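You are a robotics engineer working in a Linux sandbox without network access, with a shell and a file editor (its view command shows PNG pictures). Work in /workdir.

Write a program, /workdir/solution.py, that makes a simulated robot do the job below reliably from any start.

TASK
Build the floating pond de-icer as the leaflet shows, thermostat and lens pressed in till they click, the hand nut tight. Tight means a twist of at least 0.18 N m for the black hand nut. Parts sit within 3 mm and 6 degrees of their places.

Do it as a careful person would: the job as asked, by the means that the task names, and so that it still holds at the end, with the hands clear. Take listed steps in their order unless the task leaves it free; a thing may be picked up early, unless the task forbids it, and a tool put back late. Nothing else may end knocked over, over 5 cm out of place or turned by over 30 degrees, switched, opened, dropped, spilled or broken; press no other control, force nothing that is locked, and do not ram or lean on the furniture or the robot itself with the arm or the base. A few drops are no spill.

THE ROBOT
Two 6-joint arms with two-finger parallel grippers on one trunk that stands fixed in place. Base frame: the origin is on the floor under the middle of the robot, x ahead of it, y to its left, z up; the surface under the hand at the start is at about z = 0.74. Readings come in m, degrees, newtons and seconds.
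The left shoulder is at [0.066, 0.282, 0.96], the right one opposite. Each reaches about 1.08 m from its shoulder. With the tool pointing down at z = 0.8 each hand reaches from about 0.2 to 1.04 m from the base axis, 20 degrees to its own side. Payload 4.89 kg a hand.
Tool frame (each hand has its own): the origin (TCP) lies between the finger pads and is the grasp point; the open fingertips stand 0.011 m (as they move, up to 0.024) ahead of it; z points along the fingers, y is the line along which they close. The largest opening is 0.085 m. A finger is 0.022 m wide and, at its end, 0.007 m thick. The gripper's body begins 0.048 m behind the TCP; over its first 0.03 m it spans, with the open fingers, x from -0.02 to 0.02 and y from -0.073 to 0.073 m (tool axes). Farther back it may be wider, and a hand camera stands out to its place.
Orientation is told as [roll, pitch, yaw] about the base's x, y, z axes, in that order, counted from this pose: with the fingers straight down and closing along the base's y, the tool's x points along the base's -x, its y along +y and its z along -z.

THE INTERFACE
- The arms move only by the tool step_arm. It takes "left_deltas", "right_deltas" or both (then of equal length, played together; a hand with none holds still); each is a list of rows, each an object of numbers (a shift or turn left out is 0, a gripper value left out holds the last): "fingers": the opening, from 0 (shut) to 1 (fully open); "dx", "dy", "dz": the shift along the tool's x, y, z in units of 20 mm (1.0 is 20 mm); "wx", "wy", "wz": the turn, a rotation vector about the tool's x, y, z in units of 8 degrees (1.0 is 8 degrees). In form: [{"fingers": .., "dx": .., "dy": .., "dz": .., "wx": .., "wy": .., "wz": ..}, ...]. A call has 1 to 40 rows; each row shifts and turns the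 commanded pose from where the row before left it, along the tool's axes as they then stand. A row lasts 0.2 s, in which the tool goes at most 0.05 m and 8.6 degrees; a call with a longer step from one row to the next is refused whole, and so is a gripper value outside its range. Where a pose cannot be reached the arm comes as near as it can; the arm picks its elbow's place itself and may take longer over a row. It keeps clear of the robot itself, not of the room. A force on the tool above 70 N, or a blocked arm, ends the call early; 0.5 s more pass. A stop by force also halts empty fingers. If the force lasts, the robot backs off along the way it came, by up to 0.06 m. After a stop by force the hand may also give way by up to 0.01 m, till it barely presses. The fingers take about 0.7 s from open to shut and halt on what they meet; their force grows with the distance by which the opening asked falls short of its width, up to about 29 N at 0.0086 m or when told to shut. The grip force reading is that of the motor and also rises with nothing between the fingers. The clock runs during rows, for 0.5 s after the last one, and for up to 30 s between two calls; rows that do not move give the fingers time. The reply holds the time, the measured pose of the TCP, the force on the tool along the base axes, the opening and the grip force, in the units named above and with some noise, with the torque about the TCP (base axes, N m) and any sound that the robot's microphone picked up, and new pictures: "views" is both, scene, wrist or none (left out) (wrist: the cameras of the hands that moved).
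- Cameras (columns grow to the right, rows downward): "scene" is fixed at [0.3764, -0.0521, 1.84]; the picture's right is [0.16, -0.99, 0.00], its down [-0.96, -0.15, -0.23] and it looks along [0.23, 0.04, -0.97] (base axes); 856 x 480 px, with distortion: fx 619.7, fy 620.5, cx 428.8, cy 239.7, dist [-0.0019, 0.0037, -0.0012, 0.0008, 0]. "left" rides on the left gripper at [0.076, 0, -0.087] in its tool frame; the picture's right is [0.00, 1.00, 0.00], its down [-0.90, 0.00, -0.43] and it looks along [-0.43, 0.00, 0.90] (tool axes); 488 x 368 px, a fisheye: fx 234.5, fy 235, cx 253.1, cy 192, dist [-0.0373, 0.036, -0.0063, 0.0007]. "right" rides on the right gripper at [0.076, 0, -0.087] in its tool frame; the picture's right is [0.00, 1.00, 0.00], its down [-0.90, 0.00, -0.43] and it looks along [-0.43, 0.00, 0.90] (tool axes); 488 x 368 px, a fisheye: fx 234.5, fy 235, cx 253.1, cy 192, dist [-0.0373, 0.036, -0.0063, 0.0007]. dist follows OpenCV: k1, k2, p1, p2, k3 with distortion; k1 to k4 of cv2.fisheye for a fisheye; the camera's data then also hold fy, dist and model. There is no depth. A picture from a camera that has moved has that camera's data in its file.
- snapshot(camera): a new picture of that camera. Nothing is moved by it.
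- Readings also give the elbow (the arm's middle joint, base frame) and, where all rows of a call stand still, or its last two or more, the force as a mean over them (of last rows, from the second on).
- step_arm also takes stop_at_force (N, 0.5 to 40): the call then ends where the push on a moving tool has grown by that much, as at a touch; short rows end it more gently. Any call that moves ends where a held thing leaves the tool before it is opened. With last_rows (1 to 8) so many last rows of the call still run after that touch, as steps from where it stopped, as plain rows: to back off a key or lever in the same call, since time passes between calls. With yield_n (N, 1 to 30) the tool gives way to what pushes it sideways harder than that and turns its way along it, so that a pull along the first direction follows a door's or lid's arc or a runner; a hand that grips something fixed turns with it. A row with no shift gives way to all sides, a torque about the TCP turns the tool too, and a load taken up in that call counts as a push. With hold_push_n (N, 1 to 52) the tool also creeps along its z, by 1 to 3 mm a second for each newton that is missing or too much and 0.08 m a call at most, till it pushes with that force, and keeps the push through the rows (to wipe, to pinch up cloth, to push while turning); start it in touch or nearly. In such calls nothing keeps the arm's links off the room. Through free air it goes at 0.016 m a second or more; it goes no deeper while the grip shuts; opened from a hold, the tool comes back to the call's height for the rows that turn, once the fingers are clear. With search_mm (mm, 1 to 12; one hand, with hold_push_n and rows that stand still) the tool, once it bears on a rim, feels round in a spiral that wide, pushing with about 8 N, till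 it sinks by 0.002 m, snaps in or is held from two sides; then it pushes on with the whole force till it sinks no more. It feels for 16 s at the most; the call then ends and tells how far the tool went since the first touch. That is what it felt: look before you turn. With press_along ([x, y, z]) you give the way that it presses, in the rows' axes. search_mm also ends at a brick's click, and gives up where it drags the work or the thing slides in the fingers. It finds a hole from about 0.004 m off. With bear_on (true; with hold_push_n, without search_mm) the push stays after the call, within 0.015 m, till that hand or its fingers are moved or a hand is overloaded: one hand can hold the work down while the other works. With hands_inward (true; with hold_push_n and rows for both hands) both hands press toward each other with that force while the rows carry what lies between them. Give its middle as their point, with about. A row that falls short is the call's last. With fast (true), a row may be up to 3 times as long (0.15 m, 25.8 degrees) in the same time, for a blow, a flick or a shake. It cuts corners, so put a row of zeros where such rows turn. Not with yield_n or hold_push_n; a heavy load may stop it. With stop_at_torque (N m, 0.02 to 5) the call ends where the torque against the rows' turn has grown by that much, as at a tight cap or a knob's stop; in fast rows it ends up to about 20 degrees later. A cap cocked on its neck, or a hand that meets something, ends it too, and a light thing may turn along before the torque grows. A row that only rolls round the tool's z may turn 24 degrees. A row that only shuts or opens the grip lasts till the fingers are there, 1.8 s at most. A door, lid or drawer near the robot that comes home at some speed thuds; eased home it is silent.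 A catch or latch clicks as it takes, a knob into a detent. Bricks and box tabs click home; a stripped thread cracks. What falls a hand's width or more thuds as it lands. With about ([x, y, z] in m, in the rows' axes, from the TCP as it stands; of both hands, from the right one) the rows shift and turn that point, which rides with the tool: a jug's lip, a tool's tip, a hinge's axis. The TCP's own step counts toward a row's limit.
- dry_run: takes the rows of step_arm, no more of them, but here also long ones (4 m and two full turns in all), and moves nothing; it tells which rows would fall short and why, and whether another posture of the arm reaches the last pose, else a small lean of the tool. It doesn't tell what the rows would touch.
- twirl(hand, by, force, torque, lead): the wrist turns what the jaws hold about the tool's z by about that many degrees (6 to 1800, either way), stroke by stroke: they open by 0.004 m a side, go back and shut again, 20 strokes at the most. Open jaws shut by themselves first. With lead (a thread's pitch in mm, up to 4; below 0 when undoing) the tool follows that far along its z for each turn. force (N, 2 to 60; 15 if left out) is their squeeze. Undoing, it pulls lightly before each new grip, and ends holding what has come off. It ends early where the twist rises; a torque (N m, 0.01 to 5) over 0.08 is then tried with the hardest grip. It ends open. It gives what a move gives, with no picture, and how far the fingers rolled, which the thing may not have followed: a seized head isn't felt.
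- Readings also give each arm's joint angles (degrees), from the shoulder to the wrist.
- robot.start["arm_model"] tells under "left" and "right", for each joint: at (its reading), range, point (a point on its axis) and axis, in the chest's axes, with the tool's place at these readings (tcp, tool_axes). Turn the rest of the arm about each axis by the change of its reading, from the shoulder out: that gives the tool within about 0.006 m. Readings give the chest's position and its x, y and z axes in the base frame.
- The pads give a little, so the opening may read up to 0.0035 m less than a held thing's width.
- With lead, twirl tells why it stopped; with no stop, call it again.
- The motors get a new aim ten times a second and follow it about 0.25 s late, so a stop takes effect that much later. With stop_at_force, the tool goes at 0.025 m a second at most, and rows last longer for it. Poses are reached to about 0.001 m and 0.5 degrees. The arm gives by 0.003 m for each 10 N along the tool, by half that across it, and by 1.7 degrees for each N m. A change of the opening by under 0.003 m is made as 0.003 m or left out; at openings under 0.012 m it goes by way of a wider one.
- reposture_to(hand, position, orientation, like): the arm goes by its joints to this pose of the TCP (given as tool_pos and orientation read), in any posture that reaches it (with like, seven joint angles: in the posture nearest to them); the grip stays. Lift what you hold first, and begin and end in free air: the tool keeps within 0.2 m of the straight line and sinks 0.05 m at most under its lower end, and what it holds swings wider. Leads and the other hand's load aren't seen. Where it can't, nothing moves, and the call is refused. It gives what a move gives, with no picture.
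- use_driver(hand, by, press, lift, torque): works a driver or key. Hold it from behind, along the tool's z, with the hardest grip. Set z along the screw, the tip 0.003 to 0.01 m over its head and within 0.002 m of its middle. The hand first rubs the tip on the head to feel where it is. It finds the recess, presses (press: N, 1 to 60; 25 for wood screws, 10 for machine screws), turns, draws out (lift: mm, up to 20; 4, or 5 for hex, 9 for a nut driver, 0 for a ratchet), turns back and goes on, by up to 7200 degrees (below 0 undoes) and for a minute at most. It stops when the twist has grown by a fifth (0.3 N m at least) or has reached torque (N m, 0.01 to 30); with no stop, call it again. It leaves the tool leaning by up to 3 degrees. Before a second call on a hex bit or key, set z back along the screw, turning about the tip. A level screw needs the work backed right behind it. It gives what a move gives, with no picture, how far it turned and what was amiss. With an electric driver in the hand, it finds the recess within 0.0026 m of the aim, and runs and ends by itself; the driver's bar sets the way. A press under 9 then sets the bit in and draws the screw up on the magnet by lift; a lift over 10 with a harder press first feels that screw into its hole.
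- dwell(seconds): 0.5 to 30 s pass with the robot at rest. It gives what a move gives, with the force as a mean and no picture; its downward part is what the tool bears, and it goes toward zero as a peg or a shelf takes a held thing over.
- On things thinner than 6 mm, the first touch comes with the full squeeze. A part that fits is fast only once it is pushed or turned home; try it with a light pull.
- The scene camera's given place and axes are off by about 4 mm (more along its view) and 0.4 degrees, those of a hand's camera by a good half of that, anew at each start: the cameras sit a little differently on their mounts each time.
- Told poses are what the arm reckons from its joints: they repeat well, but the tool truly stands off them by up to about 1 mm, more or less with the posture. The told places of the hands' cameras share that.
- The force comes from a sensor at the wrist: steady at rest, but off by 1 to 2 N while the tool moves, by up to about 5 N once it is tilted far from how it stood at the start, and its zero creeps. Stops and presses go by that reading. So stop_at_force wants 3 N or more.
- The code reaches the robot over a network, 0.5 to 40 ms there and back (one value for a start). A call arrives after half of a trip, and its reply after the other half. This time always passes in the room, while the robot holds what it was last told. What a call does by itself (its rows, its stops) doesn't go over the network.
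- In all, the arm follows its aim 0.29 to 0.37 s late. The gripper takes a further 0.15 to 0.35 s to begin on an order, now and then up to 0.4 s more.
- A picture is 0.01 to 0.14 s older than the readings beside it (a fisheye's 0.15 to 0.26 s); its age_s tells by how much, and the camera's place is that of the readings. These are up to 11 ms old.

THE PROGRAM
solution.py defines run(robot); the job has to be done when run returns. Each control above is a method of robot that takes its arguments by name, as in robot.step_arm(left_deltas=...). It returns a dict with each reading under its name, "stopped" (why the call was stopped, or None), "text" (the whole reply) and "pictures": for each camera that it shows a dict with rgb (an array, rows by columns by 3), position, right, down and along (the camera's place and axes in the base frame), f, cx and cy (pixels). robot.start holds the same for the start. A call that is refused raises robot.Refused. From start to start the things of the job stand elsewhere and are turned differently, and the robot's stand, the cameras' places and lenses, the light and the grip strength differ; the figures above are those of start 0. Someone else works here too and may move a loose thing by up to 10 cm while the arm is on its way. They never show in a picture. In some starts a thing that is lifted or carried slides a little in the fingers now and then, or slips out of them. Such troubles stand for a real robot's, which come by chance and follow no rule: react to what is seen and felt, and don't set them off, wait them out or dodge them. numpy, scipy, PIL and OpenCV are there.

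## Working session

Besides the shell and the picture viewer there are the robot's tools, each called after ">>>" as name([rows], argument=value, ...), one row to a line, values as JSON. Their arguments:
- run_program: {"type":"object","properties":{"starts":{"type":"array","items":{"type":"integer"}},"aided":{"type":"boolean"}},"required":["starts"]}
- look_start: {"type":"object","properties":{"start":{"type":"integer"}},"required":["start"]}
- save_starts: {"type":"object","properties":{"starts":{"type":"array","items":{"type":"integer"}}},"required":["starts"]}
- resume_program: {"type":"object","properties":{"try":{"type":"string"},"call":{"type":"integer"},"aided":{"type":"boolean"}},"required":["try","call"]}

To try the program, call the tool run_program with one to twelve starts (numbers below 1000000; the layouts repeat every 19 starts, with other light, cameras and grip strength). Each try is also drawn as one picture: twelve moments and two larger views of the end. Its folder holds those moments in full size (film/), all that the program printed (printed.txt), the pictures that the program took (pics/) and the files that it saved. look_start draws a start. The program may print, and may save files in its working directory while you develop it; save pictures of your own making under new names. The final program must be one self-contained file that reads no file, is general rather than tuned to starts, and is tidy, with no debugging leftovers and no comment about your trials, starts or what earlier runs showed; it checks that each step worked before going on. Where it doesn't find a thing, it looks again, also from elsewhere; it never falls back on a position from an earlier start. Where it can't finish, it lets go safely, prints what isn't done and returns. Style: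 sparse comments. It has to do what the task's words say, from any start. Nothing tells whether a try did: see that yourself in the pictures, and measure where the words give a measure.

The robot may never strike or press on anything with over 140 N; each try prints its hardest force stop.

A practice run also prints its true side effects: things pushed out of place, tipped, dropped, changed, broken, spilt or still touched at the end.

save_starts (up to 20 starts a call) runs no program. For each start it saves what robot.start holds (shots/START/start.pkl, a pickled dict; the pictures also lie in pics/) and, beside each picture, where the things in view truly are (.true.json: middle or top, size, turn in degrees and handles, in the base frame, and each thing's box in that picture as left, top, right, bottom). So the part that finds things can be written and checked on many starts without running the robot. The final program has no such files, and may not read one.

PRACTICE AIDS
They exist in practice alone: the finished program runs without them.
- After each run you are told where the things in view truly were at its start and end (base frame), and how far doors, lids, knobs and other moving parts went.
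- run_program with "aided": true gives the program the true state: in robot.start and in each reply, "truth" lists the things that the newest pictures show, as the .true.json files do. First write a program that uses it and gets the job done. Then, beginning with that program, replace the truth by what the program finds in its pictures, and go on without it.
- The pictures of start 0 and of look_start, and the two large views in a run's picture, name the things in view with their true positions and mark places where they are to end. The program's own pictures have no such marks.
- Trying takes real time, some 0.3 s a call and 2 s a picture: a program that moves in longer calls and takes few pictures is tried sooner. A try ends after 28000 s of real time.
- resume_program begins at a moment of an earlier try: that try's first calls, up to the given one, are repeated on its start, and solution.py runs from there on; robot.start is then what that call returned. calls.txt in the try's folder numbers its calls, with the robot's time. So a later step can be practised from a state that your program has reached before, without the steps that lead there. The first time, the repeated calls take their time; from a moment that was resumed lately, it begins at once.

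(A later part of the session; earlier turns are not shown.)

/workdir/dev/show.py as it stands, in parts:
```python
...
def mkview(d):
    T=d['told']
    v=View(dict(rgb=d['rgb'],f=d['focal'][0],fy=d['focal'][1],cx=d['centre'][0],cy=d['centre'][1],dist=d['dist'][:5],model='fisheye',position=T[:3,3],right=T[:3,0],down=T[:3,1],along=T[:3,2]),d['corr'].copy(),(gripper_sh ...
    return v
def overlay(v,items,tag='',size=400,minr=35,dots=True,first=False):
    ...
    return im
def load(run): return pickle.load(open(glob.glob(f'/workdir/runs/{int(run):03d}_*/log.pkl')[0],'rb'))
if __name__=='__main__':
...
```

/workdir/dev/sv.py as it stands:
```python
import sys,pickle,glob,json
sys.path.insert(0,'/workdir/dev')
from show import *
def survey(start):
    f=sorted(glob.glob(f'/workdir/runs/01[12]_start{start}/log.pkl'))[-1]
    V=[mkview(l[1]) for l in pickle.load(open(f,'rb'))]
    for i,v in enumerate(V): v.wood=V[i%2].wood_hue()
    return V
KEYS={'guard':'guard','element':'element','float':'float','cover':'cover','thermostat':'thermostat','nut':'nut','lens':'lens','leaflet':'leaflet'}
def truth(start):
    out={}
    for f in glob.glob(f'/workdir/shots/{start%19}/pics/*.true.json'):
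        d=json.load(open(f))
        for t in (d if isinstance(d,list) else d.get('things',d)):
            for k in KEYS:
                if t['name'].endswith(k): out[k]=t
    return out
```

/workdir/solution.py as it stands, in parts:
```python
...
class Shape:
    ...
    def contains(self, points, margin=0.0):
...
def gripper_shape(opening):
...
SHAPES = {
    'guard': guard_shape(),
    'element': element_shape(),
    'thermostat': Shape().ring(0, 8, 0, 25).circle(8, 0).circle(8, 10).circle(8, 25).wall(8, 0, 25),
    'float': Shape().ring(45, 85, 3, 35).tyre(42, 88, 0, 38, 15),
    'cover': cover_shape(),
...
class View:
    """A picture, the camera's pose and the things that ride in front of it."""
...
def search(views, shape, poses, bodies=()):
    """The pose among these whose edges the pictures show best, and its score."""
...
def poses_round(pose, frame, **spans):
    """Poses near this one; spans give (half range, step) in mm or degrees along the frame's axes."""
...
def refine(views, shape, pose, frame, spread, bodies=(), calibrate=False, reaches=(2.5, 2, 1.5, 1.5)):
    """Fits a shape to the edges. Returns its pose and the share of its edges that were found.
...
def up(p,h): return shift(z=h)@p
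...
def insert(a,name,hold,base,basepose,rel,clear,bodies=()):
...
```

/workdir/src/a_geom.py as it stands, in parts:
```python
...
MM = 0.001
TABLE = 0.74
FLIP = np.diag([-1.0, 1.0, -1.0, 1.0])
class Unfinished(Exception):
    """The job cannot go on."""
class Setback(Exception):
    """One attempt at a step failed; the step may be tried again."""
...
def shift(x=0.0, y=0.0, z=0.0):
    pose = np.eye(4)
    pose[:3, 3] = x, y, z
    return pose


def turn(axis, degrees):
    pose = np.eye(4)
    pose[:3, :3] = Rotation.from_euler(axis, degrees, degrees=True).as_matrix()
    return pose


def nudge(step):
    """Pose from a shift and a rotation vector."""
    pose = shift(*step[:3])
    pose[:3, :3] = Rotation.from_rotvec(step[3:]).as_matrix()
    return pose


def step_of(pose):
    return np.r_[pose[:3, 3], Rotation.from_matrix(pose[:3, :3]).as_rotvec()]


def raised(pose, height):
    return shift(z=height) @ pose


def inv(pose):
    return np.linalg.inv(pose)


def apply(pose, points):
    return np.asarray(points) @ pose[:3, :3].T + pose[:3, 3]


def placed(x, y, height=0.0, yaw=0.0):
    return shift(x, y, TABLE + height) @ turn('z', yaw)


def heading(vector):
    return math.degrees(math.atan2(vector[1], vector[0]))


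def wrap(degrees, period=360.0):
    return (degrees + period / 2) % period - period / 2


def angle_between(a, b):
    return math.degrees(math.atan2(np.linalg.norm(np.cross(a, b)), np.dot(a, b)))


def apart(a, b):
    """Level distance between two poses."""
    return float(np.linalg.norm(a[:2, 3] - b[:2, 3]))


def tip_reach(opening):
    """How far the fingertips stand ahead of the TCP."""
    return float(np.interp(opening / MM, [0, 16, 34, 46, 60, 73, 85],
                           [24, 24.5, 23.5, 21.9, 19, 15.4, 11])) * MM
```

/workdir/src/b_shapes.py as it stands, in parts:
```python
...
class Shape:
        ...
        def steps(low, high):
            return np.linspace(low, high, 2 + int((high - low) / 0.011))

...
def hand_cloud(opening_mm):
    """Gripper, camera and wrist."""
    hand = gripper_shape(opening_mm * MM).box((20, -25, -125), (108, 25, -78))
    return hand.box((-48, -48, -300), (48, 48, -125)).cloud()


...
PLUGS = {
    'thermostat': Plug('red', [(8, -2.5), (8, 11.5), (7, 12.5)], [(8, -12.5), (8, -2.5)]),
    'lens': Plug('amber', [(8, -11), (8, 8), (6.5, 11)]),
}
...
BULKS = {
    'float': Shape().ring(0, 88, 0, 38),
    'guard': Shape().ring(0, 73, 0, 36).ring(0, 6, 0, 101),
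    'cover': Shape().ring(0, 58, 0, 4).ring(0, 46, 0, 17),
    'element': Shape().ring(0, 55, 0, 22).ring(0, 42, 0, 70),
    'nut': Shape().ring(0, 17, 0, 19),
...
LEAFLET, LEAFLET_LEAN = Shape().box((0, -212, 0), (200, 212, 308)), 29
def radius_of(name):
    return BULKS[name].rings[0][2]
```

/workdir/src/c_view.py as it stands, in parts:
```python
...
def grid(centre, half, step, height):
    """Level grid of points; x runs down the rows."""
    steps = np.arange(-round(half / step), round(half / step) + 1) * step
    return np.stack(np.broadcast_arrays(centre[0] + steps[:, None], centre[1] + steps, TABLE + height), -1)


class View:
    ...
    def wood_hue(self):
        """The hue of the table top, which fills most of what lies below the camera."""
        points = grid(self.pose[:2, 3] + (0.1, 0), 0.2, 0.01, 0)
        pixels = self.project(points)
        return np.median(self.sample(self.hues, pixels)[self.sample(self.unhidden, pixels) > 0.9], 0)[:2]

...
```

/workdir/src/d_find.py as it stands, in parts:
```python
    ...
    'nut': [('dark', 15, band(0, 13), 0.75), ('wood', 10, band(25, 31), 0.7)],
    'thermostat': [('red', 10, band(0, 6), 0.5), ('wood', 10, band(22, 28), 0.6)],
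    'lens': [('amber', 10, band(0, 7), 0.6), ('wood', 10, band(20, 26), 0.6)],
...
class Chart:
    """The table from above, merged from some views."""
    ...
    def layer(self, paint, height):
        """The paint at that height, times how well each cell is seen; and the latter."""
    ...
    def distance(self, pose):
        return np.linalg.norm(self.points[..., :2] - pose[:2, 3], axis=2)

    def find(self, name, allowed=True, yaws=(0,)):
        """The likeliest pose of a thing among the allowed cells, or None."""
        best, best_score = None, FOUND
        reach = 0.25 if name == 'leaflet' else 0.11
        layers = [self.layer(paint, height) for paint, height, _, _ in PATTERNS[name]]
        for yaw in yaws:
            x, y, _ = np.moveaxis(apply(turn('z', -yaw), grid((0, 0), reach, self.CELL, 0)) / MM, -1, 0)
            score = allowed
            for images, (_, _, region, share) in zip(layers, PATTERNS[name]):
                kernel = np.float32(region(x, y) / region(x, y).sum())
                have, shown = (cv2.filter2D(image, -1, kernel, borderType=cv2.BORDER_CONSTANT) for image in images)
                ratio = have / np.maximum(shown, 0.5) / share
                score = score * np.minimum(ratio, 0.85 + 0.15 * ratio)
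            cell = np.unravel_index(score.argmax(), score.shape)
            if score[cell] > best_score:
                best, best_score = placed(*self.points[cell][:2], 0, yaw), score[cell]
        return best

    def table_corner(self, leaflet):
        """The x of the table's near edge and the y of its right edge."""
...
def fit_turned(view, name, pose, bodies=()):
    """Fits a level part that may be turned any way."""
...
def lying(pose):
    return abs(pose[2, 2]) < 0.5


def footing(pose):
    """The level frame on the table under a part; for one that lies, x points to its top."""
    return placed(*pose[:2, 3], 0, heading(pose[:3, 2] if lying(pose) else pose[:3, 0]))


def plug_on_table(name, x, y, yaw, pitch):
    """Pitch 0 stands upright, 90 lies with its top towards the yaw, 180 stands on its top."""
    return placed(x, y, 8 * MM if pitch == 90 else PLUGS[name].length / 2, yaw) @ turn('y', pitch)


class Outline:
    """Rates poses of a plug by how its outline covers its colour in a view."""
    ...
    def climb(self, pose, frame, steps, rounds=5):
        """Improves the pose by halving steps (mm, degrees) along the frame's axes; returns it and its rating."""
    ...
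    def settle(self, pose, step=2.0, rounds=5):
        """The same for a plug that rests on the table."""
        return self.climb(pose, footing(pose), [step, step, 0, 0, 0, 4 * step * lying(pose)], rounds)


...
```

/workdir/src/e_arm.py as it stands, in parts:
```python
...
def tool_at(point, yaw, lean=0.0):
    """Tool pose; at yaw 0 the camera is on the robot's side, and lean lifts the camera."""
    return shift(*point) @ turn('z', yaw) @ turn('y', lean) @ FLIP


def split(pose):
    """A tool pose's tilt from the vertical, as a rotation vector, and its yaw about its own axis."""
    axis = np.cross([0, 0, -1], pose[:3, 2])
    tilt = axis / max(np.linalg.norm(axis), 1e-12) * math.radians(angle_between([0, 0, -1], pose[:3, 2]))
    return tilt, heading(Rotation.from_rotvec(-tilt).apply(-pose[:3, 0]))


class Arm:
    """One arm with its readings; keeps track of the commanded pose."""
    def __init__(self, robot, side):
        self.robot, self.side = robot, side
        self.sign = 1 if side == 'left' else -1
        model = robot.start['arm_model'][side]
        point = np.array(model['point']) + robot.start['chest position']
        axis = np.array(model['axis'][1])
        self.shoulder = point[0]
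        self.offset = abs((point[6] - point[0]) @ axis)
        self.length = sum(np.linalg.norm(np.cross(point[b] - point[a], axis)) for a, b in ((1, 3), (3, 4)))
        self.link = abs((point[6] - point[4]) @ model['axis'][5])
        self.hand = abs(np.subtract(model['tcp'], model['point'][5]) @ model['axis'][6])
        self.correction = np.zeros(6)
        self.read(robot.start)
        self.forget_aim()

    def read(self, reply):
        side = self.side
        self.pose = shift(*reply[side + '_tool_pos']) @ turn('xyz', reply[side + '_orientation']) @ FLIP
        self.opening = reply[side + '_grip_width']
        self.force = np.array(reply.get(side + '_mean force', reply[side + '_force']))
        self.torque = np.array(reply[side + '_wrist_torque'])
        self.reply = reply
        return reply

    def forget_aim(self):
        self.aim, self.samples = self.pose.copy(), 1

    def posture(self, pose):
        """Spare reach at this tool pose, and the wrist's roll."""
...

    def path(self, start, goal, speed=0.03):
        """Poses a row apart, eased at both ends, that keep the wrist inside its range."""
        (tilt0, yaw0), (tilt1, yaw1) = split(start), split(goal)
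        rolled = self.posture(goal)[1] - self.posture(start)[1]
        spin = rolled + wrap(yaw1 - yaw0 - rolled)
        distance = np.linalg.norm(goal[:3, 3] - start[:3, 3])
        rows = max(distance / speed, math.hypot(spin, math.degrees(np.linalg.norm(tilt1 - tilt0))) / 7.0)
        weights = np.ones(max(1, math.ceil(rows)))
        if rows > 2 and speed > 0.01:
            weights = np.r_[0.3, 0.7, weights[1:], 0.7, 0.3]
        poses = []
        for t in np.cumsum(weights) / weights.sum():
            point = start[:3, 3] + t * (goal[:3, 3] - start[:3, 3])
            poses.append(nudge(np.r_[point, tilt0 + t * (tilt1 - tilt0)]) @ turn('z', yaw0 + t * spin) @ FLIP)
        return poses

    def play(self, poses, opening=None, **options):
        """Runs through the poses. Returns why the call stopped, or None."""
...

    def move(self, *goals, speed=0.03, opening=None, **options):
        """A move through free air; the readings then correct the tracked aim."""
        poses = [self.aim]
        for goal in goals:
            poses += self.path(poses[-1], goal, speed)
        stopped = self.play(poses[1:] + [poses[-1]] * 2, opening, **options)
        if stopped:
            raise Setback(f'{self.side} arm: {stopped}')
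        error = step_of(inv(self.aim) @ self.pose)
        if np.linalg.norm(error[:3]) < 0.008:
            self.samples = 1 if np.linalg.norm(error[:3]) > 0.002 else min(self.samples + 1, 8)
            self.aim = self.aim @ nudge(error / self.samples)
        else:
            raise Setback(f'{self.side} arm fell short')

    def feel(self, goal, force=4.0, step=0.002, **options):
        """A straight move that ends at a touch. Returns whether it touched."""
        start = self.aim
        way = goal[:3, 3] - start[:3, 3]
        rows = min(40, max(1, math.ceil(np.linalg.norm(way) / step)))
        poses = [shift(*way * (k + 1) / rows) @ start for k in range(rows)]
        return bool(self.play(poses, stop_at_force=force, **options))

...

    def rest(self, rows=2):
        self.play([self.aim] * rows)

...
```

```bash
cd /workdir; python3 - <<'E'
s=open('src/e_arm.py').read()
s=s.replace('''        self.correction = np.zeros(6)
        self.read(robot.start)
''','''        self.correction, self.wood, self.calibrated = np.zeros(6), None, False
        self.load, self.grasp, self.heard = None, None, ''
        self.read(robot.start)
''')
s=s.replace('''        self.torque = np.array(reply[side + '_wrist_torque'])
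        self.reply = reply
''','''        self.heard += str(reply.get('heard', ''))
''')
s=s.replace('''    def path(self, start''','''    def within(self, pose):
        """The pose, drawn towards the shoulder until the arm reaches it."""
        while self.posture(pose)[0] < 0.015:
            way = self.shoulder[:2] - pose[:2, 3]
            pose = shift(*0.005 * way / np.linalg.norm(way)) @ pose
        return pose

    def path(self, start''')
a=s.index('    def move(self'); b=s.index('    def feel(')
s=s[:a]+'''    def move(self, *goals, speed=0.03, opening=None):
        """A move through free air; the readings then correct the tracked aim."""
        for goals in (goals, goals[-1:]):
            poses = [self.aim]
            for goal in goals:
                poses += self.path(poses[-1], goal, speed)
            stopped = self.play(poses[1:] + [poses[-1]] * 2, opening)
            if stopped:
                raise Setback(f'the {self.side} arm stopped: {stopped}')
            error = step_of(inv(self.aim) @ self.pose)
            if np.linalg.norm(error[:3]) < 0.005:
                self.samples = 1 if np.linalg.norm(error[:3]) > 0.002 else min(self.samples + 1, 8)
                self.aim = self.aim @ nudge(error / self.samples)
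                return
            self.forget_aim()
        raise Setback(f'the {self.side} arm fell short')

'''+s[b:]
a=s.index('    def rest(self')
s=s[:a]+'''    def holds(self):
        return self.load is not None and abs(self.opening - self.grasp.width) < 0.005

    def held(self):
        return self.pose @ self.grasp.hold

    def look(self):
        picture = self.robot.snapshot(camera=self.side)['pictures'][self.side]
        view = View(picture, self.correction, (gripper_shape(self.opening), self.pose), self.wood)
        if self.wood is None:
            self.wood = view.wood = view.wood_hue()
        return view


'''
open('src/e_arm.py','w').write(s)
E
cat > src/f_bench.py <<'E'
# ---------------------------------------------------------------- the table and what is on it

ORDER = ('guard', 'element', 'thermostat', 'float', 'cover', 'nut', 'lens')
KEYED = ('guard', 'element', 'cover')

# where each part belongs, in the guard's frame
SEATS = {name: shift(x * MM, 0, z * MM) for name, (x, z) in {
    'guard': (0, 0), 'element': (0, 10), 'thermostat': (-31, 28.9), 'float': (0, 31),
    'cover': (0, 68.7), 'nut': (0, 86), 'lens': (-35, 84.7)}.items()}


class Bench:
    """Where the loose parts, the work and the obstacles are."""

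    def __init__(self):
        self.places, self.built = {}, []
        self.work = self.leaflet = None
        self.low, self.high, self.wall = np.zeros(2), np.zeros(2), 0.56

    def seat(self, name):
        return self.work @ SEATS[name]

    def things(self, without=None):
        return [(name, pose) for name, pose in [*self.places.items(), *((n, self.seat(n)) for n in self.built)]
                if name != without]

    def bodies(self, without=None):
        return [(SHAPES[name], pose) for name, pose in self.things(without)]

    def measure(self, chart):
        self.leaflet = chart.find('leaflet', yaws=range(-12, 13, 2))
        if self.leaflet is not None:
            self.low = np.array(chart.table_corner(self.leaflet))
            self.high = np.array([self.leaflet[0, 3] + 0.19, 0.72])

    def spot(self, chart, name, allowed=True):
        """Looks for a loose part where it could be. Returns its pose, or None."""
        cells = chart.points[..., :2]
        x, y, _ = np.moveaxis(apply(inv(self.leaflet), chart.points), -1, 0)
        allowed = allowed & ((cells > self.low) & (cells < self.high)).all(2) & ((x < 0) | (np.abs(y) > 0.21))
        for other, pose in self.things(name):
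            allowed &= chart.distance(pose) > radius_of(other) + 0.4 * radius_of(name)
        pose = chart.find(name, allowed)
        if pose is not None:
            self.wall = max(self.wall, abs(pose[1, 3]) + 0.085)
        return pose

    def clear(self, points, margin, without=None):
        if points[:, 2].min() < TABLE - MM or np.abs(points[:, 1]).max() > self.wall:
            return False
        solids = [(BULKS[name], shift(*pose[:3, 3])) for name, pose in self.things(without)]
        solids.append((LEAFLET, self.leaflet @ turn('y', LEAFLET_LEAN)))
        return not any(shape.contains(apply(inv(pose), points), margin).any() for shape, pose in solids)

    def free_spots(self, name, wish, radius):
        """Points on the table, best first, with this much room round them."""
        points = grid(wish, 0.24, 0.02, 0)[..., :2].reshape(-1, 2)
        room = np.minimum((points - self.low).min(1) - 0.03, self.leaflet[0, 3] - 0.05 - points[:, 0])
        for other, pose in self.things(name):
            room = np.minimum(room, np.linalg.norm(points - pose[:2, 3], axis=1) - radius_of(other))
        cost = np.linalg.norm(points - wish, axis=1) + 3 * np.maximum(radius + 0.045 - room, 0)
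        return [points[k] for k in cost.argsort() if room[k] > radius]


# ---------------------------------------------------------------- grasps

class Grasp(NamedTuple):
    hold: np.ndarray  # the part's pose in the tool's frame
    width: float
    opening: float

    def tool(self, pose):
        return pose @ inv(self.hold)


# x on the part, y beside the tool, fingertip height, width, opening (mm)
GRIPS = {
    'guard': (0, 0, 64, 10, 45), 'element': (32.5, 0, 43, 18, 45), 'float': (0, 65, 12, 45, 72),
    'cover': (0, 0, 6, 34, 54), 'nut': (0, 0, 6, 33, 54),
    'thermostat': (0, 0, 13, 16, 40), 'lens': (0, 0, 11, 16, 40),
}


def grasp_of(pose, grip, yaw, lean):
    x, y, tip, width, opening = np.multiply(grip, MM)
    pad, slant = 6 * MM, math.radians(lean)
    point = apply(turn('z', yaw), (0, y, tip + pad * math.cos(slant) + 11 * MM * abs(math.sin(slant)))) + (x, 0, 0)
    tool = footing(pose) @ tool_at(point, yaw, lean) @ shift(z=pad - tip_reach(width))
    return Grasp(inv(tool) @ pose, width, opening)


def slanted_grasp(name, pose):
    """A grasp on a lying plug that leaves room to stand it up."""
    return grasp_of(pose, (13.6 - PLUGS[name].length / MM / 2, 0, 1.5, 16, 40), 0, 55)


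def grasps(arm, name, pose, mounting):
    """Grasps on a part, best first. Those for mounting come straight down."""
    grip = GRIPS[name]
    ways = [(grip, yaw) for yaw in range(-180, 180, 45 if name == 'nut' else 15)]
    if lying(pose):
        ways = [((0, 0, 2, 16, 40), yaw) for yaw in (0, 180)]
        ways += [((0, 0, 2, PLUGS[name].length / MM, 44), yaw) for yaw in (90, -90)]
    elif name == 'float':
        ways += [((0, -grip[1], *grip[2:]), yaw) for _, yaw in ways]
    elif name in KEYED and mounting:
        ways = [(grip, yaw) for yaw in (0, 15, -15, 30, -30)]
    elif name == 'cover':
        ways = [(grip, yaw) for _, yaw in ways if abs(wrap(yaw, 180)) <= 30]
    rated = []
    for (grip, yaw), lean in itertools.product(ways, (0,) if mounting else (0, 12, -12, 22, -22, 32, -32)):
        grasp = grasp_of(pose, grip, yaw, lean)
        cost = 20 * abs(lean) + abs(arm.posture(grasp.tool(pose))[1]) + 200 * (lying(pose) and yaw % 180 != 0)
        rated.append((cost + 3 * abs(yaw) * (name in KEYED and mounting) + (grip[1] * arm.sign < 0) * 10, grasp))
    return [grasp for _, grasp in sorted(rated, key=lambda entry: entry[0])]


E
cat > src/g_job.py <<'E'
# ---------------------------------------------------------------- handling parts

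HOVER = 0.042
MATCH = 0.35
SURVEY = ((0.50, 0.25, 1.06, 0, 5), (0.76, 0.25, 1.08, 0, -10), (0.62, 0.30, 1.06, -70, 5), (0.58, 0.16, 1.0, 40, 0))


class Handler:
    """Finds, picks and puts down the loose parts."""

    def __init__(self, robot):
        self.arms = [Arm(robot, 'left'), Arm(robot, 'right')]
        self.bench = Bench()

    def other(self, arm):
        return self.arms[arm is self.arms[0]]

    def arm_for(self, pose):
        return self.arms[int(pose[1, 3] < 0)]

    def park(self, arm):
        home = tool_at((0.42, arm.sign * 0.36, 0.98), 0)
        if apart(arm.aim, home) > 0.01:
            arm.move(arm.within(at_least(arm.aim, 0.2)), home, speed=0.04)

    def travel(self, arm, goal, opening=None):
        """Goes to the goal by the lowest way that is clear."""
        self.park(self.other(arm))
        cloud = hand_cloud(round(max(arm.opening, opening or 0) / MM))
        if arm.load:
            cloud = np.vstack([cloud, apply(arm.grasp.hold, BULKS[arm.load].cloud())])
        for height in np.arange(0.04 if arm.load else 0.13, 0.3, 0.015):
            ends = [arm.within(at_least(pose, height)) for pose in (arm.aim, goal)]
            sweep = np.vstack([apply(pose, cloud) for pose in [ends[0], *arm.path(*ends)]])
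            if self.bench.clear(raised(np.eye(4), -0.008)[:3, 3] + sweep, 0.015):
                break
        arm.move(*ends, goal, opening=opening)

    def usable(self, arm, tool, opening, name):
        """Whether the hand gets to this pose and back without meeting anything but that part."""
        return all(arm.reaches(pose) and self.bench.clear(apply(pose, hand_cloud(round(opening / MM))), 0.008, name)
                   for pose in (tool, tool @ shift(z=-HOVER)))

    def survey(self, names):
        """Looks over the table from more and more places until these parts are found."""
        bench, views = self.bench, []
        for count, (x, y, z, yaw, lean) in enumerate(SURVEY):
            for arm in self.arms:
                goal = tool_at((x, arm.sign * y, z), arm.sign * yaw, lean)
                arm.move(arm.within(at_least(arm.aim, 0.22)), goal, speed=0.045, opening=0.085)
            views += [arm.look() for arm in self.arms]
            if count == 0:
                continue
            chart = Chart(views, (0.72, 0), 0.75)
            if bench.leaflet is None:
                bench.measure(chart)
            if bench.leaflet is not None:
                for name in BULKS:
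                    if name not in bench.built and (pose := bench.spot(chart, name)) is not None:
                        bench.places[name] = pose
                if all(name in bench.places for name in names):
                    return
        if bench.leaflet is None or names[0] not in bench.places:
            raise Unfinished(f'the {names[0]} is nowhere to be seen')

    def glance(self, name):
        """Looks at a part from above, following it if it has moved. Returns the arm and its view."""
        bench = self.bench
        for _ in range(4):
            if name not in bench.places:
                self.survey([name])
            last = bench.places.pop(name)
            arm = self.arm_for(last)
            self.travel(arm, arm.within(tool_at(footing(last)[:3, 3] + (0.03, 0, 0.15), 0)), 0.085)
            view = arm.look()
            chart = Chart([view], last[:2, 3], 0.36)
            for other, old in [(name, last), *bench.places.items()]:
                if other == name or chart.shows(old):
                    pose = bench.spot(chart, other, chart.distance(old) < 0.13)
                    if pose is not None and (other == name or apart(pose, old) > 0.02):
                        bench.places[other] = pose
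            if name in bench.places and apart(bench.places[name], last) < 0.03:
                return arm, view
        raise Setback(f'the {name} does not stay in view')

    def locate(self, name):
        """Fits a loose part's whole pose. Returns the arm on its side."""
        bench = self.bench
        arm, view = self.glance(name)
        if name in PLUGS:
            pose, quality, _ = fit_plug(view, name, bench.places[name])
            for yaw in (0, 45, -45, 90, -90):
                overhead = tool_at(footing(pose)[:3, 3] + (0, 0, 0.045), yaw) @ shift(-0.076)
                if self.usable(arm, overhead, 0.085, name):
                    self.travel(arm, overhead)
                    pose, quality, _ = fit_plug(arm.look(), name, pose)
                    break
            fitted = quality > 0.7
        else:
            pose, match = fit_turned(view, name, bench.places[name], bench.bodies(name))
            fitted = match > MATCH or not arm.calibrated
        if not fitted:
            raise Setback(f'the {name} does not lie as expected')
        bench.places[name] = pose
        return arm

    def calibrate(self, arm, guard):
        """Fits the camera's place on the hand to views of the guard. Returns the guard's pose."""
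        views = []
        for x, y, z, yaw in ((0, 0, 0.13, 0), (0.04, 0.03, 0.16, -70), (0.04, -0.03, 0.16, 70), (0.07, 0, 0.2, 0)):
            goal = arm.within(tool_at(guard[:3, 3] + (x, y, z), yaw))
            arm.move(goal) if views else self.travel(arm, goal, 0.085)
            views.append(arm.look())
        guard, _ = fit_level(views[0], 'guard', guard, span=8, twist=5)
        guard, match = refine(views, SHAPES['guard'], guard, footing(guard), [9, 9, 0, 0, 0, 9], calibrate=True,
                              reaches=(7, 6, 5, 4, 3, 2.5, 2, 1.5, 1.5, 1.5))
        arm.calibrated = match > 0.42
        if not arm.calibrated:
            arm.correction[:] = 0
            raise Setback('the views of the guard disagree')
        return guard

    def study(self, arm, name):
        """Checks and refines a part's place from close by."""
        view, pose = arm.look(), self.bench.places[name]
        if name in PLUGS:
            outline = Outline(view, name, pose, with_metal=True)
            pose, rating = outline.settle(pose)
            fitted = rating > 0.6 * outline.full
        else:
            pose, match = fit_level(view, name, pose, self.bench.bodies(name), 4, 5 * (name != 'float'))
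            fitted = match > MATCH
        if not fitted:
            raise Setback(f'the {name} has moved')
        self.bench.places[name] = pose
        return pose

    def pick(self, arm, name, grasp):
        self.travel(arm, grasp.tool(self.bench.places[name]) @ shift(z=-HOVER), grasp.opening)
        tool = grasp.tool(self.study(arm, name))
        arm.move(tool @ shift(z=-HOVER))
        if arm.feel(tool, 5, 0.004):
            raise Setback(f'the hand met something on its way to the {name}')
        pose = self.study(arm, name)
        arm.move(grasp.tool(pose))
        arm.grip(0)
        arm.load, arm.grasp = name, grasp._replace(hold=inv(arm.pose) @ pose)
        if not arm.holds():
            arm.grip(grasp.opening)
            raise Setback(f'the {name} is not in the grip')
        del self.bench.places[name]
        arm.move(raised(arm.aim, 0.02), speed=0.01)

    def put(self, arm, goal):
        tool = arm.grasp.tool(goal)
        self.travel(arm, raised(tool, 0.015))
        arm.feel(raised(tool, -0.004), 3.5, 0.0015)
        self.bench.places[arm.load], arm.load = goal, None
        arm.grip(arm.grasp.opening)
        arm.move(arm.aim @ shift(z=-HOVER), speed=0.01)

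    def standing_way(self, arm, name, pose):
        """The grasp and the goal that stand a lying plug up where it is, or None."""
        grasp, goal = slanted_grasp(name, pose), plug_on_table(name, *pose[:2, 3], heading(pose[:3, 2]), 0)
        if (abs(wrap(heading(pose[:3, 2]) - arm.sign * 90)) < 25 and pose[0, 3] < 0.75
                and all(self.usable(arm, grasp.tool(p), grasp.opening, name) for p in (pose, goal))):
            return grasp, goal
        return None

    def handy_places(self, arm, name, pose):
        """Poses on the table, best first, from which a part is easy to take further."""
        if name == 'guard':
            for point in self.bench.free_spots(name, (0.56, 0), 0.1):
                yield placed(*point)
            return
        for point in self.bench.free_spots(name, (0.48, arm.sign * 0.25), radius_of(name) + 0.025):
            goal = plug_on_table(name, *point, arm.sign * 90, 90) if lying(pose) else placed(*point, SEAT_RISE.get(name, 0))
            if point[1] * arm.sign > 0.05 and (not lying(pose) or self.standing_way(arm, name, goal)):
                yield goal

    def relocate(self, arm, name):
        pose = self.bench.places[name]
        goals = list(itertools.islice(self.handy_places(arm, name, pose), 12))
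        options = [grasp for grasp in grasps(arm, name, pose, False)
                   if self.usable(arm, grasp.tool(pose), grasp.opening, name)]
        for goal, grasp in itertools.product(goals, options):
            if self.usable(arm, grasp.tool(goal), grasp.opening, name):
                self.pick(arm, name, grasp)
                return self.put(arm, goal)
        raise Unfinished(f'the {name} is out of reach')

    def fetch(self, name):
        """Takes a part in the grasp that mounts it. Returns the arm."""
        for _ in range(6):
            arm = self.locate(name)
            pose = self.bench.places[name]
            if lying(pose):
                if way := self.standing_way(arm, name, pose):
                    self.pick(arm, name, way[0])
                    self.put(arm, way[1])
                    continue
            else:
                for grasp in grasps(arm, name, pose, True):
                    if self.usable(arm, grasp.tool(pose), grasp.opening, name):
                        self.pick(arm, name, grasp)
                        return arm
            self.relocate(arm, name)
        raise Setback(f'the {name} cannot be taken upright')

    def recover(self):
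        """Lifts the hands clear and puts down what they still hold."""
        for arm in self.arms:
            if arm.holds():
                near_work = self.bench.built and apart(arm.held(), self.bench.work) < 0.1
                arm.move(raised(arm.aim, max(0.01, TABLE + 0.125 * bool(near_work) - arm.held()[2, 3])), speed=0.01)
                self.put(arm, next(goal for goal in self.handy_places(arm, arm.load, arm.held())
                                   if self.usable(arm, arm.grasp.tool(goal), arm.grasp.opening, None)))
            elif arm.load:
                self.bench.places[arm.load], arm.load = footing(arm.held()), None
            arm.move(arm.within(at_least(arm.aim, 0.16)), speed=0.015)


SEAT_RISE = {name: plug.length / 2 for name, plug in PLUGS.items()}

# ---------------------------------------------------------------- the job

# the part that a part is aimed at, and the heights over its seat (mm) at which the aim is checked
STATIONS = {
    'element': ('guard', (97, 14)), 'thermostat': ('element', (14,)), 'float': ('element', (75,)),
    'cover': ('element', (38, 14)), 'nut': ('cover', (19,)), 'lens': ('cover', (10,)),
}
HOPS = [(0, 0)] + [(r * math.cos(a), r * math.sin(a)) for r, count in ((1.0, 6), (2.0, 10))
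                   for a in np.arange(count) * 2 * np.pi / count]
NUT_LOOSE, NUT_PITCH, NUT_TWIST = 7.5 * MM, 1.25 * MM, 0.28


class Job(Handler):
    def build(self):
        self.survey(ORDER)
        self.attempt(self.set_out)
        self.attempt(self.settle_in)
        for name in ORDER[1:]:
            self.attempt(self.mount, name)
            if name in PLUGS:
                self.attempt(self.click, name)
            if name == 'nut':
                self.attempt(self.screw)
                self.attempt(self.tighten)

    def attempt(self, step, *arguments):
        for count in range(7):
            try:
                if count:
                    self.recover()
                return step(*arguments)
            except Setback as setback:
                print(f'Trying again: {setback}.')
        raise Unfinished('a step keeps failing')

    def set_out(self):
        """Puts the guard where both hands work on it with ease."""
        arm = self.locate('guard')
        if not arm.calibrated:
            self.bench.places['guard'] = self.calibrate(arm, self.bench.places['guard'])
        self.relocate(arm, 'guard')

    def settle_in(self):
        bench = self.bench
        self.locate('guard')
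        for arm in self.arms:
            if not arm.calibrated:
                bench.places['guard'] = self.calibrate(arm, bench.places['guard'])
        bench.work = bench.places.pop('guard')
        bench.built.append('guard')

    def fit_work(self, arm, view, part, fit=fit_level, **spans):
        """Fits a mounted part in this view and updates the work's pose. Returns whether it fitted."""
        bench = self.bench
        bodies = bench.bodies(part) + [(SHAPES[arm.load], arm.held())] if arm.load else bench.bodies(part)
        pose, match = fit(view, part, bench.seat(part), bodies, **spans)
        if match > MATCH:
            bench.work = pose @ inv(SEATS[part])
        return match > MATCH

    def find_work(self, arm, part, height):
        """Looks at the work from beside it, following it if it has moved."""
        bench = self.bench
        for _ in range(3):
            yaw = heading(bench.work[:3, 0])
            if arm.load:
                goal = raised(self.aim_at_seat(arm), height)
            else:
                goal = tool_at(bench.work[:3, 3] + (0, 0, height), yaw)
            self.travel(arm, arm.within(shift(*bench.work[:3, 0] * (0.07 if arm.load else 0.03)) @ goal),
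                        None if arm.load else 0.06)
            view = arm.look()
            if self.fit_work(arm, view, part, span=4, twist=5) or self.fit_work(arm, view, part, fit_turned):
                return view
            rim = 'float' if 'float' in bench.built else 'guard'
            pose, _ = search([view], SHAPES[rim], poses_round(bench.seat(rim), bench.work, x=(111, 3), y=(111, 3)))
            bench.work = pose @ inv(SEATS[rim])
        raise Setback('the work is not where it was')

    def aim_at_seat(self, arm, offset=(0, 0), twist=0):
        """The tool pose that seats the held part."""
        seat = self.bench.seat(arm.load) @ shift(*np.multiply(offset, MM)) @ turn('z', twist)
        if arm.load not in KEYED:
            seat = seat @ turn('z', heading(seat[:3, 0]) - split(arm.grasp.tool(seat))[1])
        return arm.grasp.tool(seat)

    def fit_hold(self, arm, view):
        """Refines where the part sits in the fingers."""
        name, pose = arm.load, arm.held()
        frame = arm.pose @ shift(z=tip_reach(arm.opening) - 6 * MM)
        if name in PLUGS:
            pose, _ = Outline(view, name, pose).climb(pose, frame, [1, 0.5, 0, 0, 0, 0])
        else:
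            pose, _ = search([view], SHAPES[name], poses_round(pose, frame, x=(3, 1), y=(1, 1)))
            pose, _ = refine([view], SHAPES[name], pose, frame, [2, 1, 0, 0, 0, 3 * (name != 'float')])
        arm.grasp = arm.grasp._replace(hold=inv(arm.pose) @ pose)

    def gap(self, arm):
        """How high the held part stands over its seat."""
        if not arm.holds():
            raise Setback(f'the {arm.load} has left the fingers')
        return arm.held()[2, 3] - self.bench.seat(arm.load)[2, 3]

    def lower(self, arm, end, slack, force=4.0):
        """Feels the held part down to a height over its seat, hopping aside where it catches."""
        for count, offset in enumerate(HOPS):
            goal = self.aim_at_seat(arm, offset, (0, 2, -2)[count % 3] * (arm.load in KEYED))
            arm.move(raised(goal, self.gap(arm)), speed=0.01)
            arm.feel(raised(goal, end - 0.003 * (slack > 0)), force, 0.002)
            if self.gap(arm) < end + max(slack, 1.5 * MM):
                return
            arm.move(raised(arm.aim, 0.003), speed=0.01)
        raise Setback(f'the {arm.load} does not go down')

    def mount(self, name):
        bench = self.bench
        arm = self.fetch(name)
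        part, heights = STATIONS[name]
        clear = max(heights[0] * MM, 0.107 - SEATS[name][2, 3] + SEAT_RISE.get(name, 0))
        self.fit_hold(arm, self.find_work(arm, part, clear))
        arm.move(raised(self.aim_at_seat(arm), clear))
        for height in heights:
            self.lower(arm, height * MM, 0)
            view = arm.look()
            self.fit_hold(arm, view)
            self.fit_work(arm, view, part, span=1, twist=2.5)
        if name in PLUGS:
            self.push_in(arm)
        else:
            self.lower(arm, NUT_LOOSE * (name == 'nut'), 2.5 * MM)
        arm.grip(arm.grasp.width + (0.008 if name == 'float' else 0.014))
        arm.load = None
        bench.built.append(name)
        arm.move(at_least(arm.aim, 0.16), speed=0.015)
        self.hand = arm

    def push_in(self, arm):
        arm.heard = ''
        for offset in HOPS:
            goal = self.aim_at_seat(arm, offset)
            arm.move(raised(goal, self.gap(arm)), speed=0.01)
            for force in (5, 10, 15, 20):
                arm.feel(raised(goal, -0.012), force, 0.001)
                if self.gap(arm) < 3 * MM:
                    return
            return

    def click(self, name):
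        """Presses a plug home with the shut fingertips."""
        arm, bench = self.hand, self.bench
        self.find_work(arm, STATIONS[name][0], 0.16)
        top = raised(bench.seat(name), PLUGS[name].length / 2 + tip_reach(0))
        goal = tool_at(top[:3, 3], heading(top[:3, 0]))
        arm.move(at_least(goal, 0.16), opening=0)
        arm.move(raised(goal, 0.012), speed=0.015)
        for force in (8, 18, 28, 40):
            arm.feel(raised(goal, -0.02), force, 0.001)
            gap = arm.pose[2, 3] - goal[2, 3]
            if arm.heard and abs(gap) < 2 * MM:
                break
        arm.move(at_least(goal, 0.16), speed=0.015)
        if abs(gap) > 2.5 * MM:
            raise Setback(f'the {name} is not home')

    def nut_tool(self, arm, height, roll):
        """The tool pose on the nut, at a height over its seat and with the wrist at this roll."""
        tool = tool_at(self.bench.seat('nut')[:3, 3] + (0, 0, height + 30.5 * MM), 0)
        return tool @ turn('z', arm.posture(tool)[1] - roll)

    def stroke(self, arm, height, roll, degrees, rate, torque):
        """One turn of the nut with the wrist. Returns whether the twist ended it."""
        start = self.nut_tool(arm, height, roll)
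        arm.spin(start)
        arm.grip(0)
        if abs(arm.opening - 0.033) > 0.004:
            arm.grip(0.05)
            raise Setback('the nut is not in the grip')
        pressed = raised(arm.aim, -2 * MM)
        arm.play([pressed])
        stopped = arm.play([pressed @ turn('z', a) for a in np.arange(rate, degrees + 0.1, rate)], stop_at_torque=torque)
        arm.grip(0.044)
        return bool(stopped)

    def screw(self):
        arm = self.hand
        self.find_work(arm, 'cover', 0.16)
        arm.move(at_least(self.nut_tool(arm, 0, 150), 0.16), opening=0.044)
        if arm.feel(self.nut_tool(arm, NUT_LOOSE, 150), 5, 0.003):
            raise Setback('the hand met something on its way to the nut')
        for count in range(14):
            if self.stroke(arm, max(0.0, NUT_LOOSE - count * NUT_PITCH * 300 / 360), 150, 300, 15, 0.1):
                return arm.move(at_least(arm.aim, 0.16), speed=0.015)
        raise Setback('the nut does not draw down')

    def tighten(self):
        """One hand holds the work down by the float while the other turns the nut tight."""
        arm, helper = self.hand, self.other(self.hand)
        self.find_work(arm, 'cover', 0.16)
        rest = tool_at(self.bench.work[:3, 3] + (0, helper.sign * 0.07, 0.069), -helper.sign * 90, -45)
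        rest = rest @ shift(-0.011, 0, -tip_reach(0))
        helper.move(raised(rest, 0.1), raised(rest, 0.015), opening=0)
        if not helper.feel(raised(rest, -0.008), 4, 0.002):
            raise Setback('the float is not under the helping hand')
        helper.play([raised(helper.aim, -k * MM) for k in (2, 4, 6, 8)])
        arm.move(at_least(self.nut_tool(arm, 0, 30), 0.16), opening=0.044)
        arm.feel(self.nut_tool(arm, 0, 30), 5, 0.003)
        tight = any(self.stroke(arm, 0, 30, 60, 1.5, NUT_TWIST) for _ in range(8))
        arm.move(at_least(arm.aim, 0.16), speed=0.015)
        helper.move(raised(rest, 0.1), speed=0.01)
        if not tight:
            raise Setback('the nut does not get tight')


def run(robot):
    job = Job(robot)
    try:
        job.build()
    except (Unfinished, robot.Refused) as trouble:
        print(f'Not done: {trouble}.')
    for arm in job.arms:
        job.park(arm)
E
python3 - <<'E'
s=open('/workdir/src/a_geom.py').read()
s=s.replace('''def inv(pose):''','''def at_least(pose, height):
    return raised(pose, max(0.0, TABLE + height - pose[2, 3]))


def inv(pose):''')
open('/workdir/src/a_geom.py','w').write(s)
s=open('/workdir/src/d_find.py').read()
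s=s.replace('''    def find(self, name''','''    def shows(self, pose):
        near = self.distance(pose) < 0.04
        return near.any() and self.layer('wood', 10)[1][near].min() > 0.9

    def find(self, name''')
open('/workdir/src/d_find.py','w').write(s)
s=open('/workdir/src/e_arm.py').read()
s=s.replace('''    def feel(self''','''    def spin(self, goal):
        """Shifts to the goal, then rolls there in long steps."""
        start = shift(*goal[:3, 3] - self.aim[:3, 3]) @ self.aim
        roll = self.posture(start)[1] - self.posture(goal)[1]
        start = goal @ turn('z', -roll)
        rolls = np.linspace(0, roll, 2 + int(abs(roll) / 22))
        if stopped := self.play([start @ turn('z', a) for a in rolls] + [goal] * 2):
            raise Setback(f'the {self.side} arm stopped: {stopped}')

    def feel(self''')
open('/workdir/src/e_arm.py','w').write(s)
E
cat > dev/log.py <<'E'

# ======== practice-only logging layer ========
import pickle, time, traceback
LOG=[]; STATE={'clock':0,'truth':{},'n':0}
def fmt(p):
    return f"({p[0,3]*1000:.1f},{p[1,3]*1000:.1f},{(p[2,3]-TABLE)*1000:.1f}) yaw {heading(footing(p)[:3,0]):.1f} tilt {angle_between(p[:3,2],[0,0,1]):.1f}"
def fs(p):
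    s=step_of(p); return str(np.round(np.r_[s[:3]*1000,np.degrees(s[3:])],1).tolist())
def say(*a): print(f"{STATE['clock']:7.1f}",*a)
def tr(name):
    t=STATE['truth'].get(name)
    if not t: return ''
    c=t['centre']; yaw=t['yaw'] if t['tilt']>45 and name in PLUGS else wrap(t['yaw']+90)
    return f" | true ({c[0]*1000:.0f},{c[1]*1000:.0f},{(c[2]-TABLE)*1000:.0f}) yaw {yaw:.0f} tilt {t['tilt']}"
class Spy:
    def __init__(s,r): s._r=r
    def __getattr__(s,k):
        a=getattr(s._r,k)
        if k not in ('step_arm','snapshot'): return a
        def f(**kw):
            r=a(**kw); STATE['n']+=1; STATE['clock']=r.get('clock',STATE['clock']); STATE['reply']=r
            if k=='snapshot':
                STATE['truth']={}
                for t in r.get('truth') or []:
                    for n in ORDER:
                        if t['name'].endswith(n): STATE['truth'][n]=t
            else:
                ex=[l for l in r['text'].split('\n') if not l.startswith(('left','right','chest','clock','stopped in row'))]
                side='left' if 'left_deltas' in kw else 'right'
                if r['stopped'] or ex: say(f"   >> #{STATE['n']}",side,{q:v for q,v in kw.items() if 'deltas' not in q},(r['stopped'] or '')[:110],ex,'z %.1f'%((r[side+'_tool_pos'][2]-TABLE)*1000),'F',r[side+'_force'],'Tz',r[side+'_wrist_torque'][2],'w',r[side+'_grip_width'])
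            return r
        return f
def dump():
    pickle.dump(LOG,open('log.pkl','wb'))
_look=Arm.look
def look(self):
    v=_look(self); v.index=len(LOG)
    LOG.append((f"#{STATE['n']}",dict(png=cv2.imencode('.png',v.rgb)[1],told=v.told,corr=v.correction.copy(),focal=v.focal,centre=v.centre,dist=v.dist,riders=[self.pose],opening=self.opening,wood=v.wood,side=self.side,truth=STATE['truth'],load=self.load,hold=self.grasp.hold if self.load else None,things=JOB[0].bench.things()),[]))
    STATE['view']=v
    return v
Arm.look=look
def note(v,name,pose): LOG[v.index][2].append((name,pose))
_fl=fit_level
def fit_level(view,name,pose,bodies=(),span=4,twist=0):
    p,m=_fl(view,name,pose,bodies,span,twist); note(view,name,p)
    say(f'  v{view.index} fit',name,fmt(p),f'm {m:.2f} moved {apart(p,pose)*1000:.1f}',tr(name)); return p,m
Job.fit_work.__defaults__=(fit_level,)
_fp=fit_plug
def fit_plug(view,name,pose,*a):
    p,q,l=_fp(view,name,pose,*a); note(view,name,p)
    say(f'  v{view.index} plug',name,fmt(p),f'q {q:.2f} lead {l:.1f}',tr(name)); return p,q,l
def wrap_method(cls,name,after=None,before=True):
    old=getattr(cls,name)
    def new(self,*a,**k):
        if before: say(name,f"#{STATE['n']}",*[x.side if isinstance(x,Arm) else x if isinstance(x,(str,int,float)) else fmt(x) if isinstance(x,np.ndarray) else '' for x in a])
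        r=old(self,*a,**k)
        if after: after(self,r,*a,**k)
        return r
    setattr(cls,name,new)
for n in ('mount','relocate','put','recover','click','screw','tighten','set_out','settle_in','find_work'):
    if hasattr(Job,n): wrap_method(Job,n)
wrap_method(Job,'survey',lambda s,r,*a:say('  ',s.bench.low,s.bench.leaflet is not None and fmt(s.bench.leaflet),{n:np.round(p[:2,3],3).tolist() for n,p in s.bench.places.items()}))
wrap_method(Job,'calibrate',lambda s,r,arm,g:say('  corr',np.round(arm.correction*np.array([1000]*3+[57.3]*3),2),fmt(r)))
wrap_method(Job,'pick',lambda s,r,arm,n,g:say('  picked',fmt(arm.pose@FLIP),'w',arm.opening))
def _st(s,r,arm,n):
    if n in PLUGS: note(STATE['view'],n,r); say(f"  v{STATE['view'].index} study",n,fmt(r),tr(n))
wrap_method(Job,'study',_st,False)
wrap_method(Job,'lower',lambda s,r,arm,*a,**k:say('  lowered gap %.1f'%(s.gap(arm)*1000)),False)
wrap_method(Job,'push_in',lambda s,r,arm,*a,**k:say('  pushed gap %.1f'%(s.gap(arm)*1000),arm.heard),False)
_fh=Job.fit_hold
def fit_hold(self,arm,view,*a,**k):
    h=arm.held(); r=_fh(self,arm,view,*a,**k); p=arm.held(); note(view,arm.load,p)
    F=arm.pose@shift(z=tip_reach(arm.opening)-6*MM)
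    say(f'  v{view.index} hold',arm.load,fs(inv(F)@p@inv(h)@F),fmt(p),tr(arm.load)); return r
Job.fit_hold=fit_hold
JOB=[]
_init=Job.__init__
def init(self,robot): _init(self,robot); JOB.append(self)
Job.__init__=init
_run=run
def run(robot):
    try: _run(Spy(robot))
    except Exception: print(traceback.format_exc())
    finally:
        say('END cpu %.0f calls %d views %d'%(time.process_time(),STATE['n'],len(LOG))); dump()
E
cat > dev/make.sh <<'E'
#!/bin/bash
cd /workdir
if [ "$1" = final ]; then cat src/*.py > solution.py; else cat src/*.py dev/log.py $2 > solution.py; fi
python3 -c "import ast;ast.parse(open('solution.py').read())" && python3 solution.py && wc -l solution.py
E
chmod +x dev/make.sh; dev/make.sh
python3 - <<'E'
s=open('/workdir/dev/show.py').read()
s=s.replace("    T=d['told']\n","    T=d['told']\n    if 'png' in d: d['rgb']=cv2.imdecode(d['png'],1)\n")
s=s.replace("def load(run): return pickle.load(open(glob.glob(f'/workdir/runs/{int(run):03d}_*/log.pkl')[0],'rb'))","""def folder(run):
    r,_,st=str(run).partition(':')
    return glob.glob(f'/workdir/runs/{int(r):03d}_start{st or "*"}')[0]
def load(run): return pickle.load(open(folder(run)+'/log.pkl','rb'))""")
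open('/workdir/dev/show.py','w').write(s)
E
cat > /tmp/t.py <<'E'
import sys,time; sys.path.insert(0,'/workdir/dev')
from sv import *
for s in range(19,38):
    V=survey(s); T=truth(s); t0=time.process_time()
    C=Chart(V[:4],(.72,0),.75); b=Bench(); b.measure(C)
    for n in BULKS:
        p=b.spot(C,n)
        if p is not None: b.places[n]=p
    print(s,b.low.round(2),b.leaflet[:2,3].round(2),[int(np.linalg.norm(b.places[n][:2,3]-T[n]['centre'][:2])*1000) if n in b.places else None for n in ORDER],b.free_spots('guard',(.56,0),.1)[0],round(time.process_time()-t0,1))
E
python3 /tmp/t.py
```

```text
1496 solution.py
19 [ 0.24 -0.7 ] [ 0.84 -0.03] [1, 1, 4, 9, 2, 0, 4] [ 0.56 -0.02] 2.6
20 [ 0.34 -0.71] [ 0.95 -0.05] [5, 3, 10, 3, 2, 5, 2] [0.52 0.06] 2.4
21 [ 0.34 -0.65] [ 0.95 -0.  ] [4, 2, 4, 4, 3, 5, 3] [0.56 0.  ] 2.3
22 [ 0.28 -0.7 ] [ 0.9  -0.05] [2, 3, 4, 3, 1, 4, 5] [0.56 0.  ] 2.3
23 [ 0.34 -0.6 ] [0.93 0.16] [3, 2, 9, 6, 2, 2, 2] [0.5  0.14] 2.3
24 [ 0.28 -0.7 ] [ 0.9  -0.05] [3, 4, 2, 5, 5, 2, 3] [0.56 0.  ] 2.3
25 [ 0.33 -0.55] [0.94 0.1 ] [6, 7, 13, 7, 10, 8, 9] [0.48 0.  ] 2.3
26 [ 0.29 -0.6 ] [0.87 0.02] [4, 0, 7, 3, 2, 2, 2] [0.46 0.14] 2.4
27 [ 0.34 -0.75] [ 0.95 -0.1 ] [5, 2, 6, 2, 3, 1, 5] [0.56 0.  ] 2.2
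28 [ 0.36 -0.55] [1.  0.1] [1, 2, 7, 2, 4, 3, 7] [0.56 0.  ] 2.2
29 [ 0.24 -0.65] [0.85 0.  ] [2, 2, 5, 7, 3, 2, 1] [0.56 0.  ] 2.2
30 [ 0.29 -0.75] [ 0.9 -0.1] [3, 4, 8, 4, 4, 4, 2] [ 0.56 -0.02] 2.3
31 [ 0.28 -0.75] [ 0.89 -0.1 ] [4, 4, 1, 3, 4, 3, 2] [0.56 0.  ] 2.2
32 [ 0.34 -0.65] [ 0.94 -0.02] [1, 0, 6, 6, 3, 4, 5] [0.56 0.  ] 2.1
33 [ 0.34 -0.55] [0.95 0.1 ] [2, 1, 5, 2, 4, 2, 2] [0.52 0.1 ] 2.2
34 [ 0.24 -0.7 ] [ 0.85 -0.05] [2, 3, 6, 1, 2, 2, 2] [0.48 0.06] 2.1
35 [ 0.23 -0.65] [0.8 0. ] [2, 4, 3, 6, 4, 3, 3] [0.62 0.  ] 2.1
36 [ 0.34 -0.6 ] [0.94 0.05] [2, 2, 5, 8, 2, 2, 3] [0.52 0.  ] 2.1
37 [ 0.24 -0.75] [0.84 0.02] [3, 1, 3, 3, 2, 1, 3] [0.42 0.  ] 2.1
```

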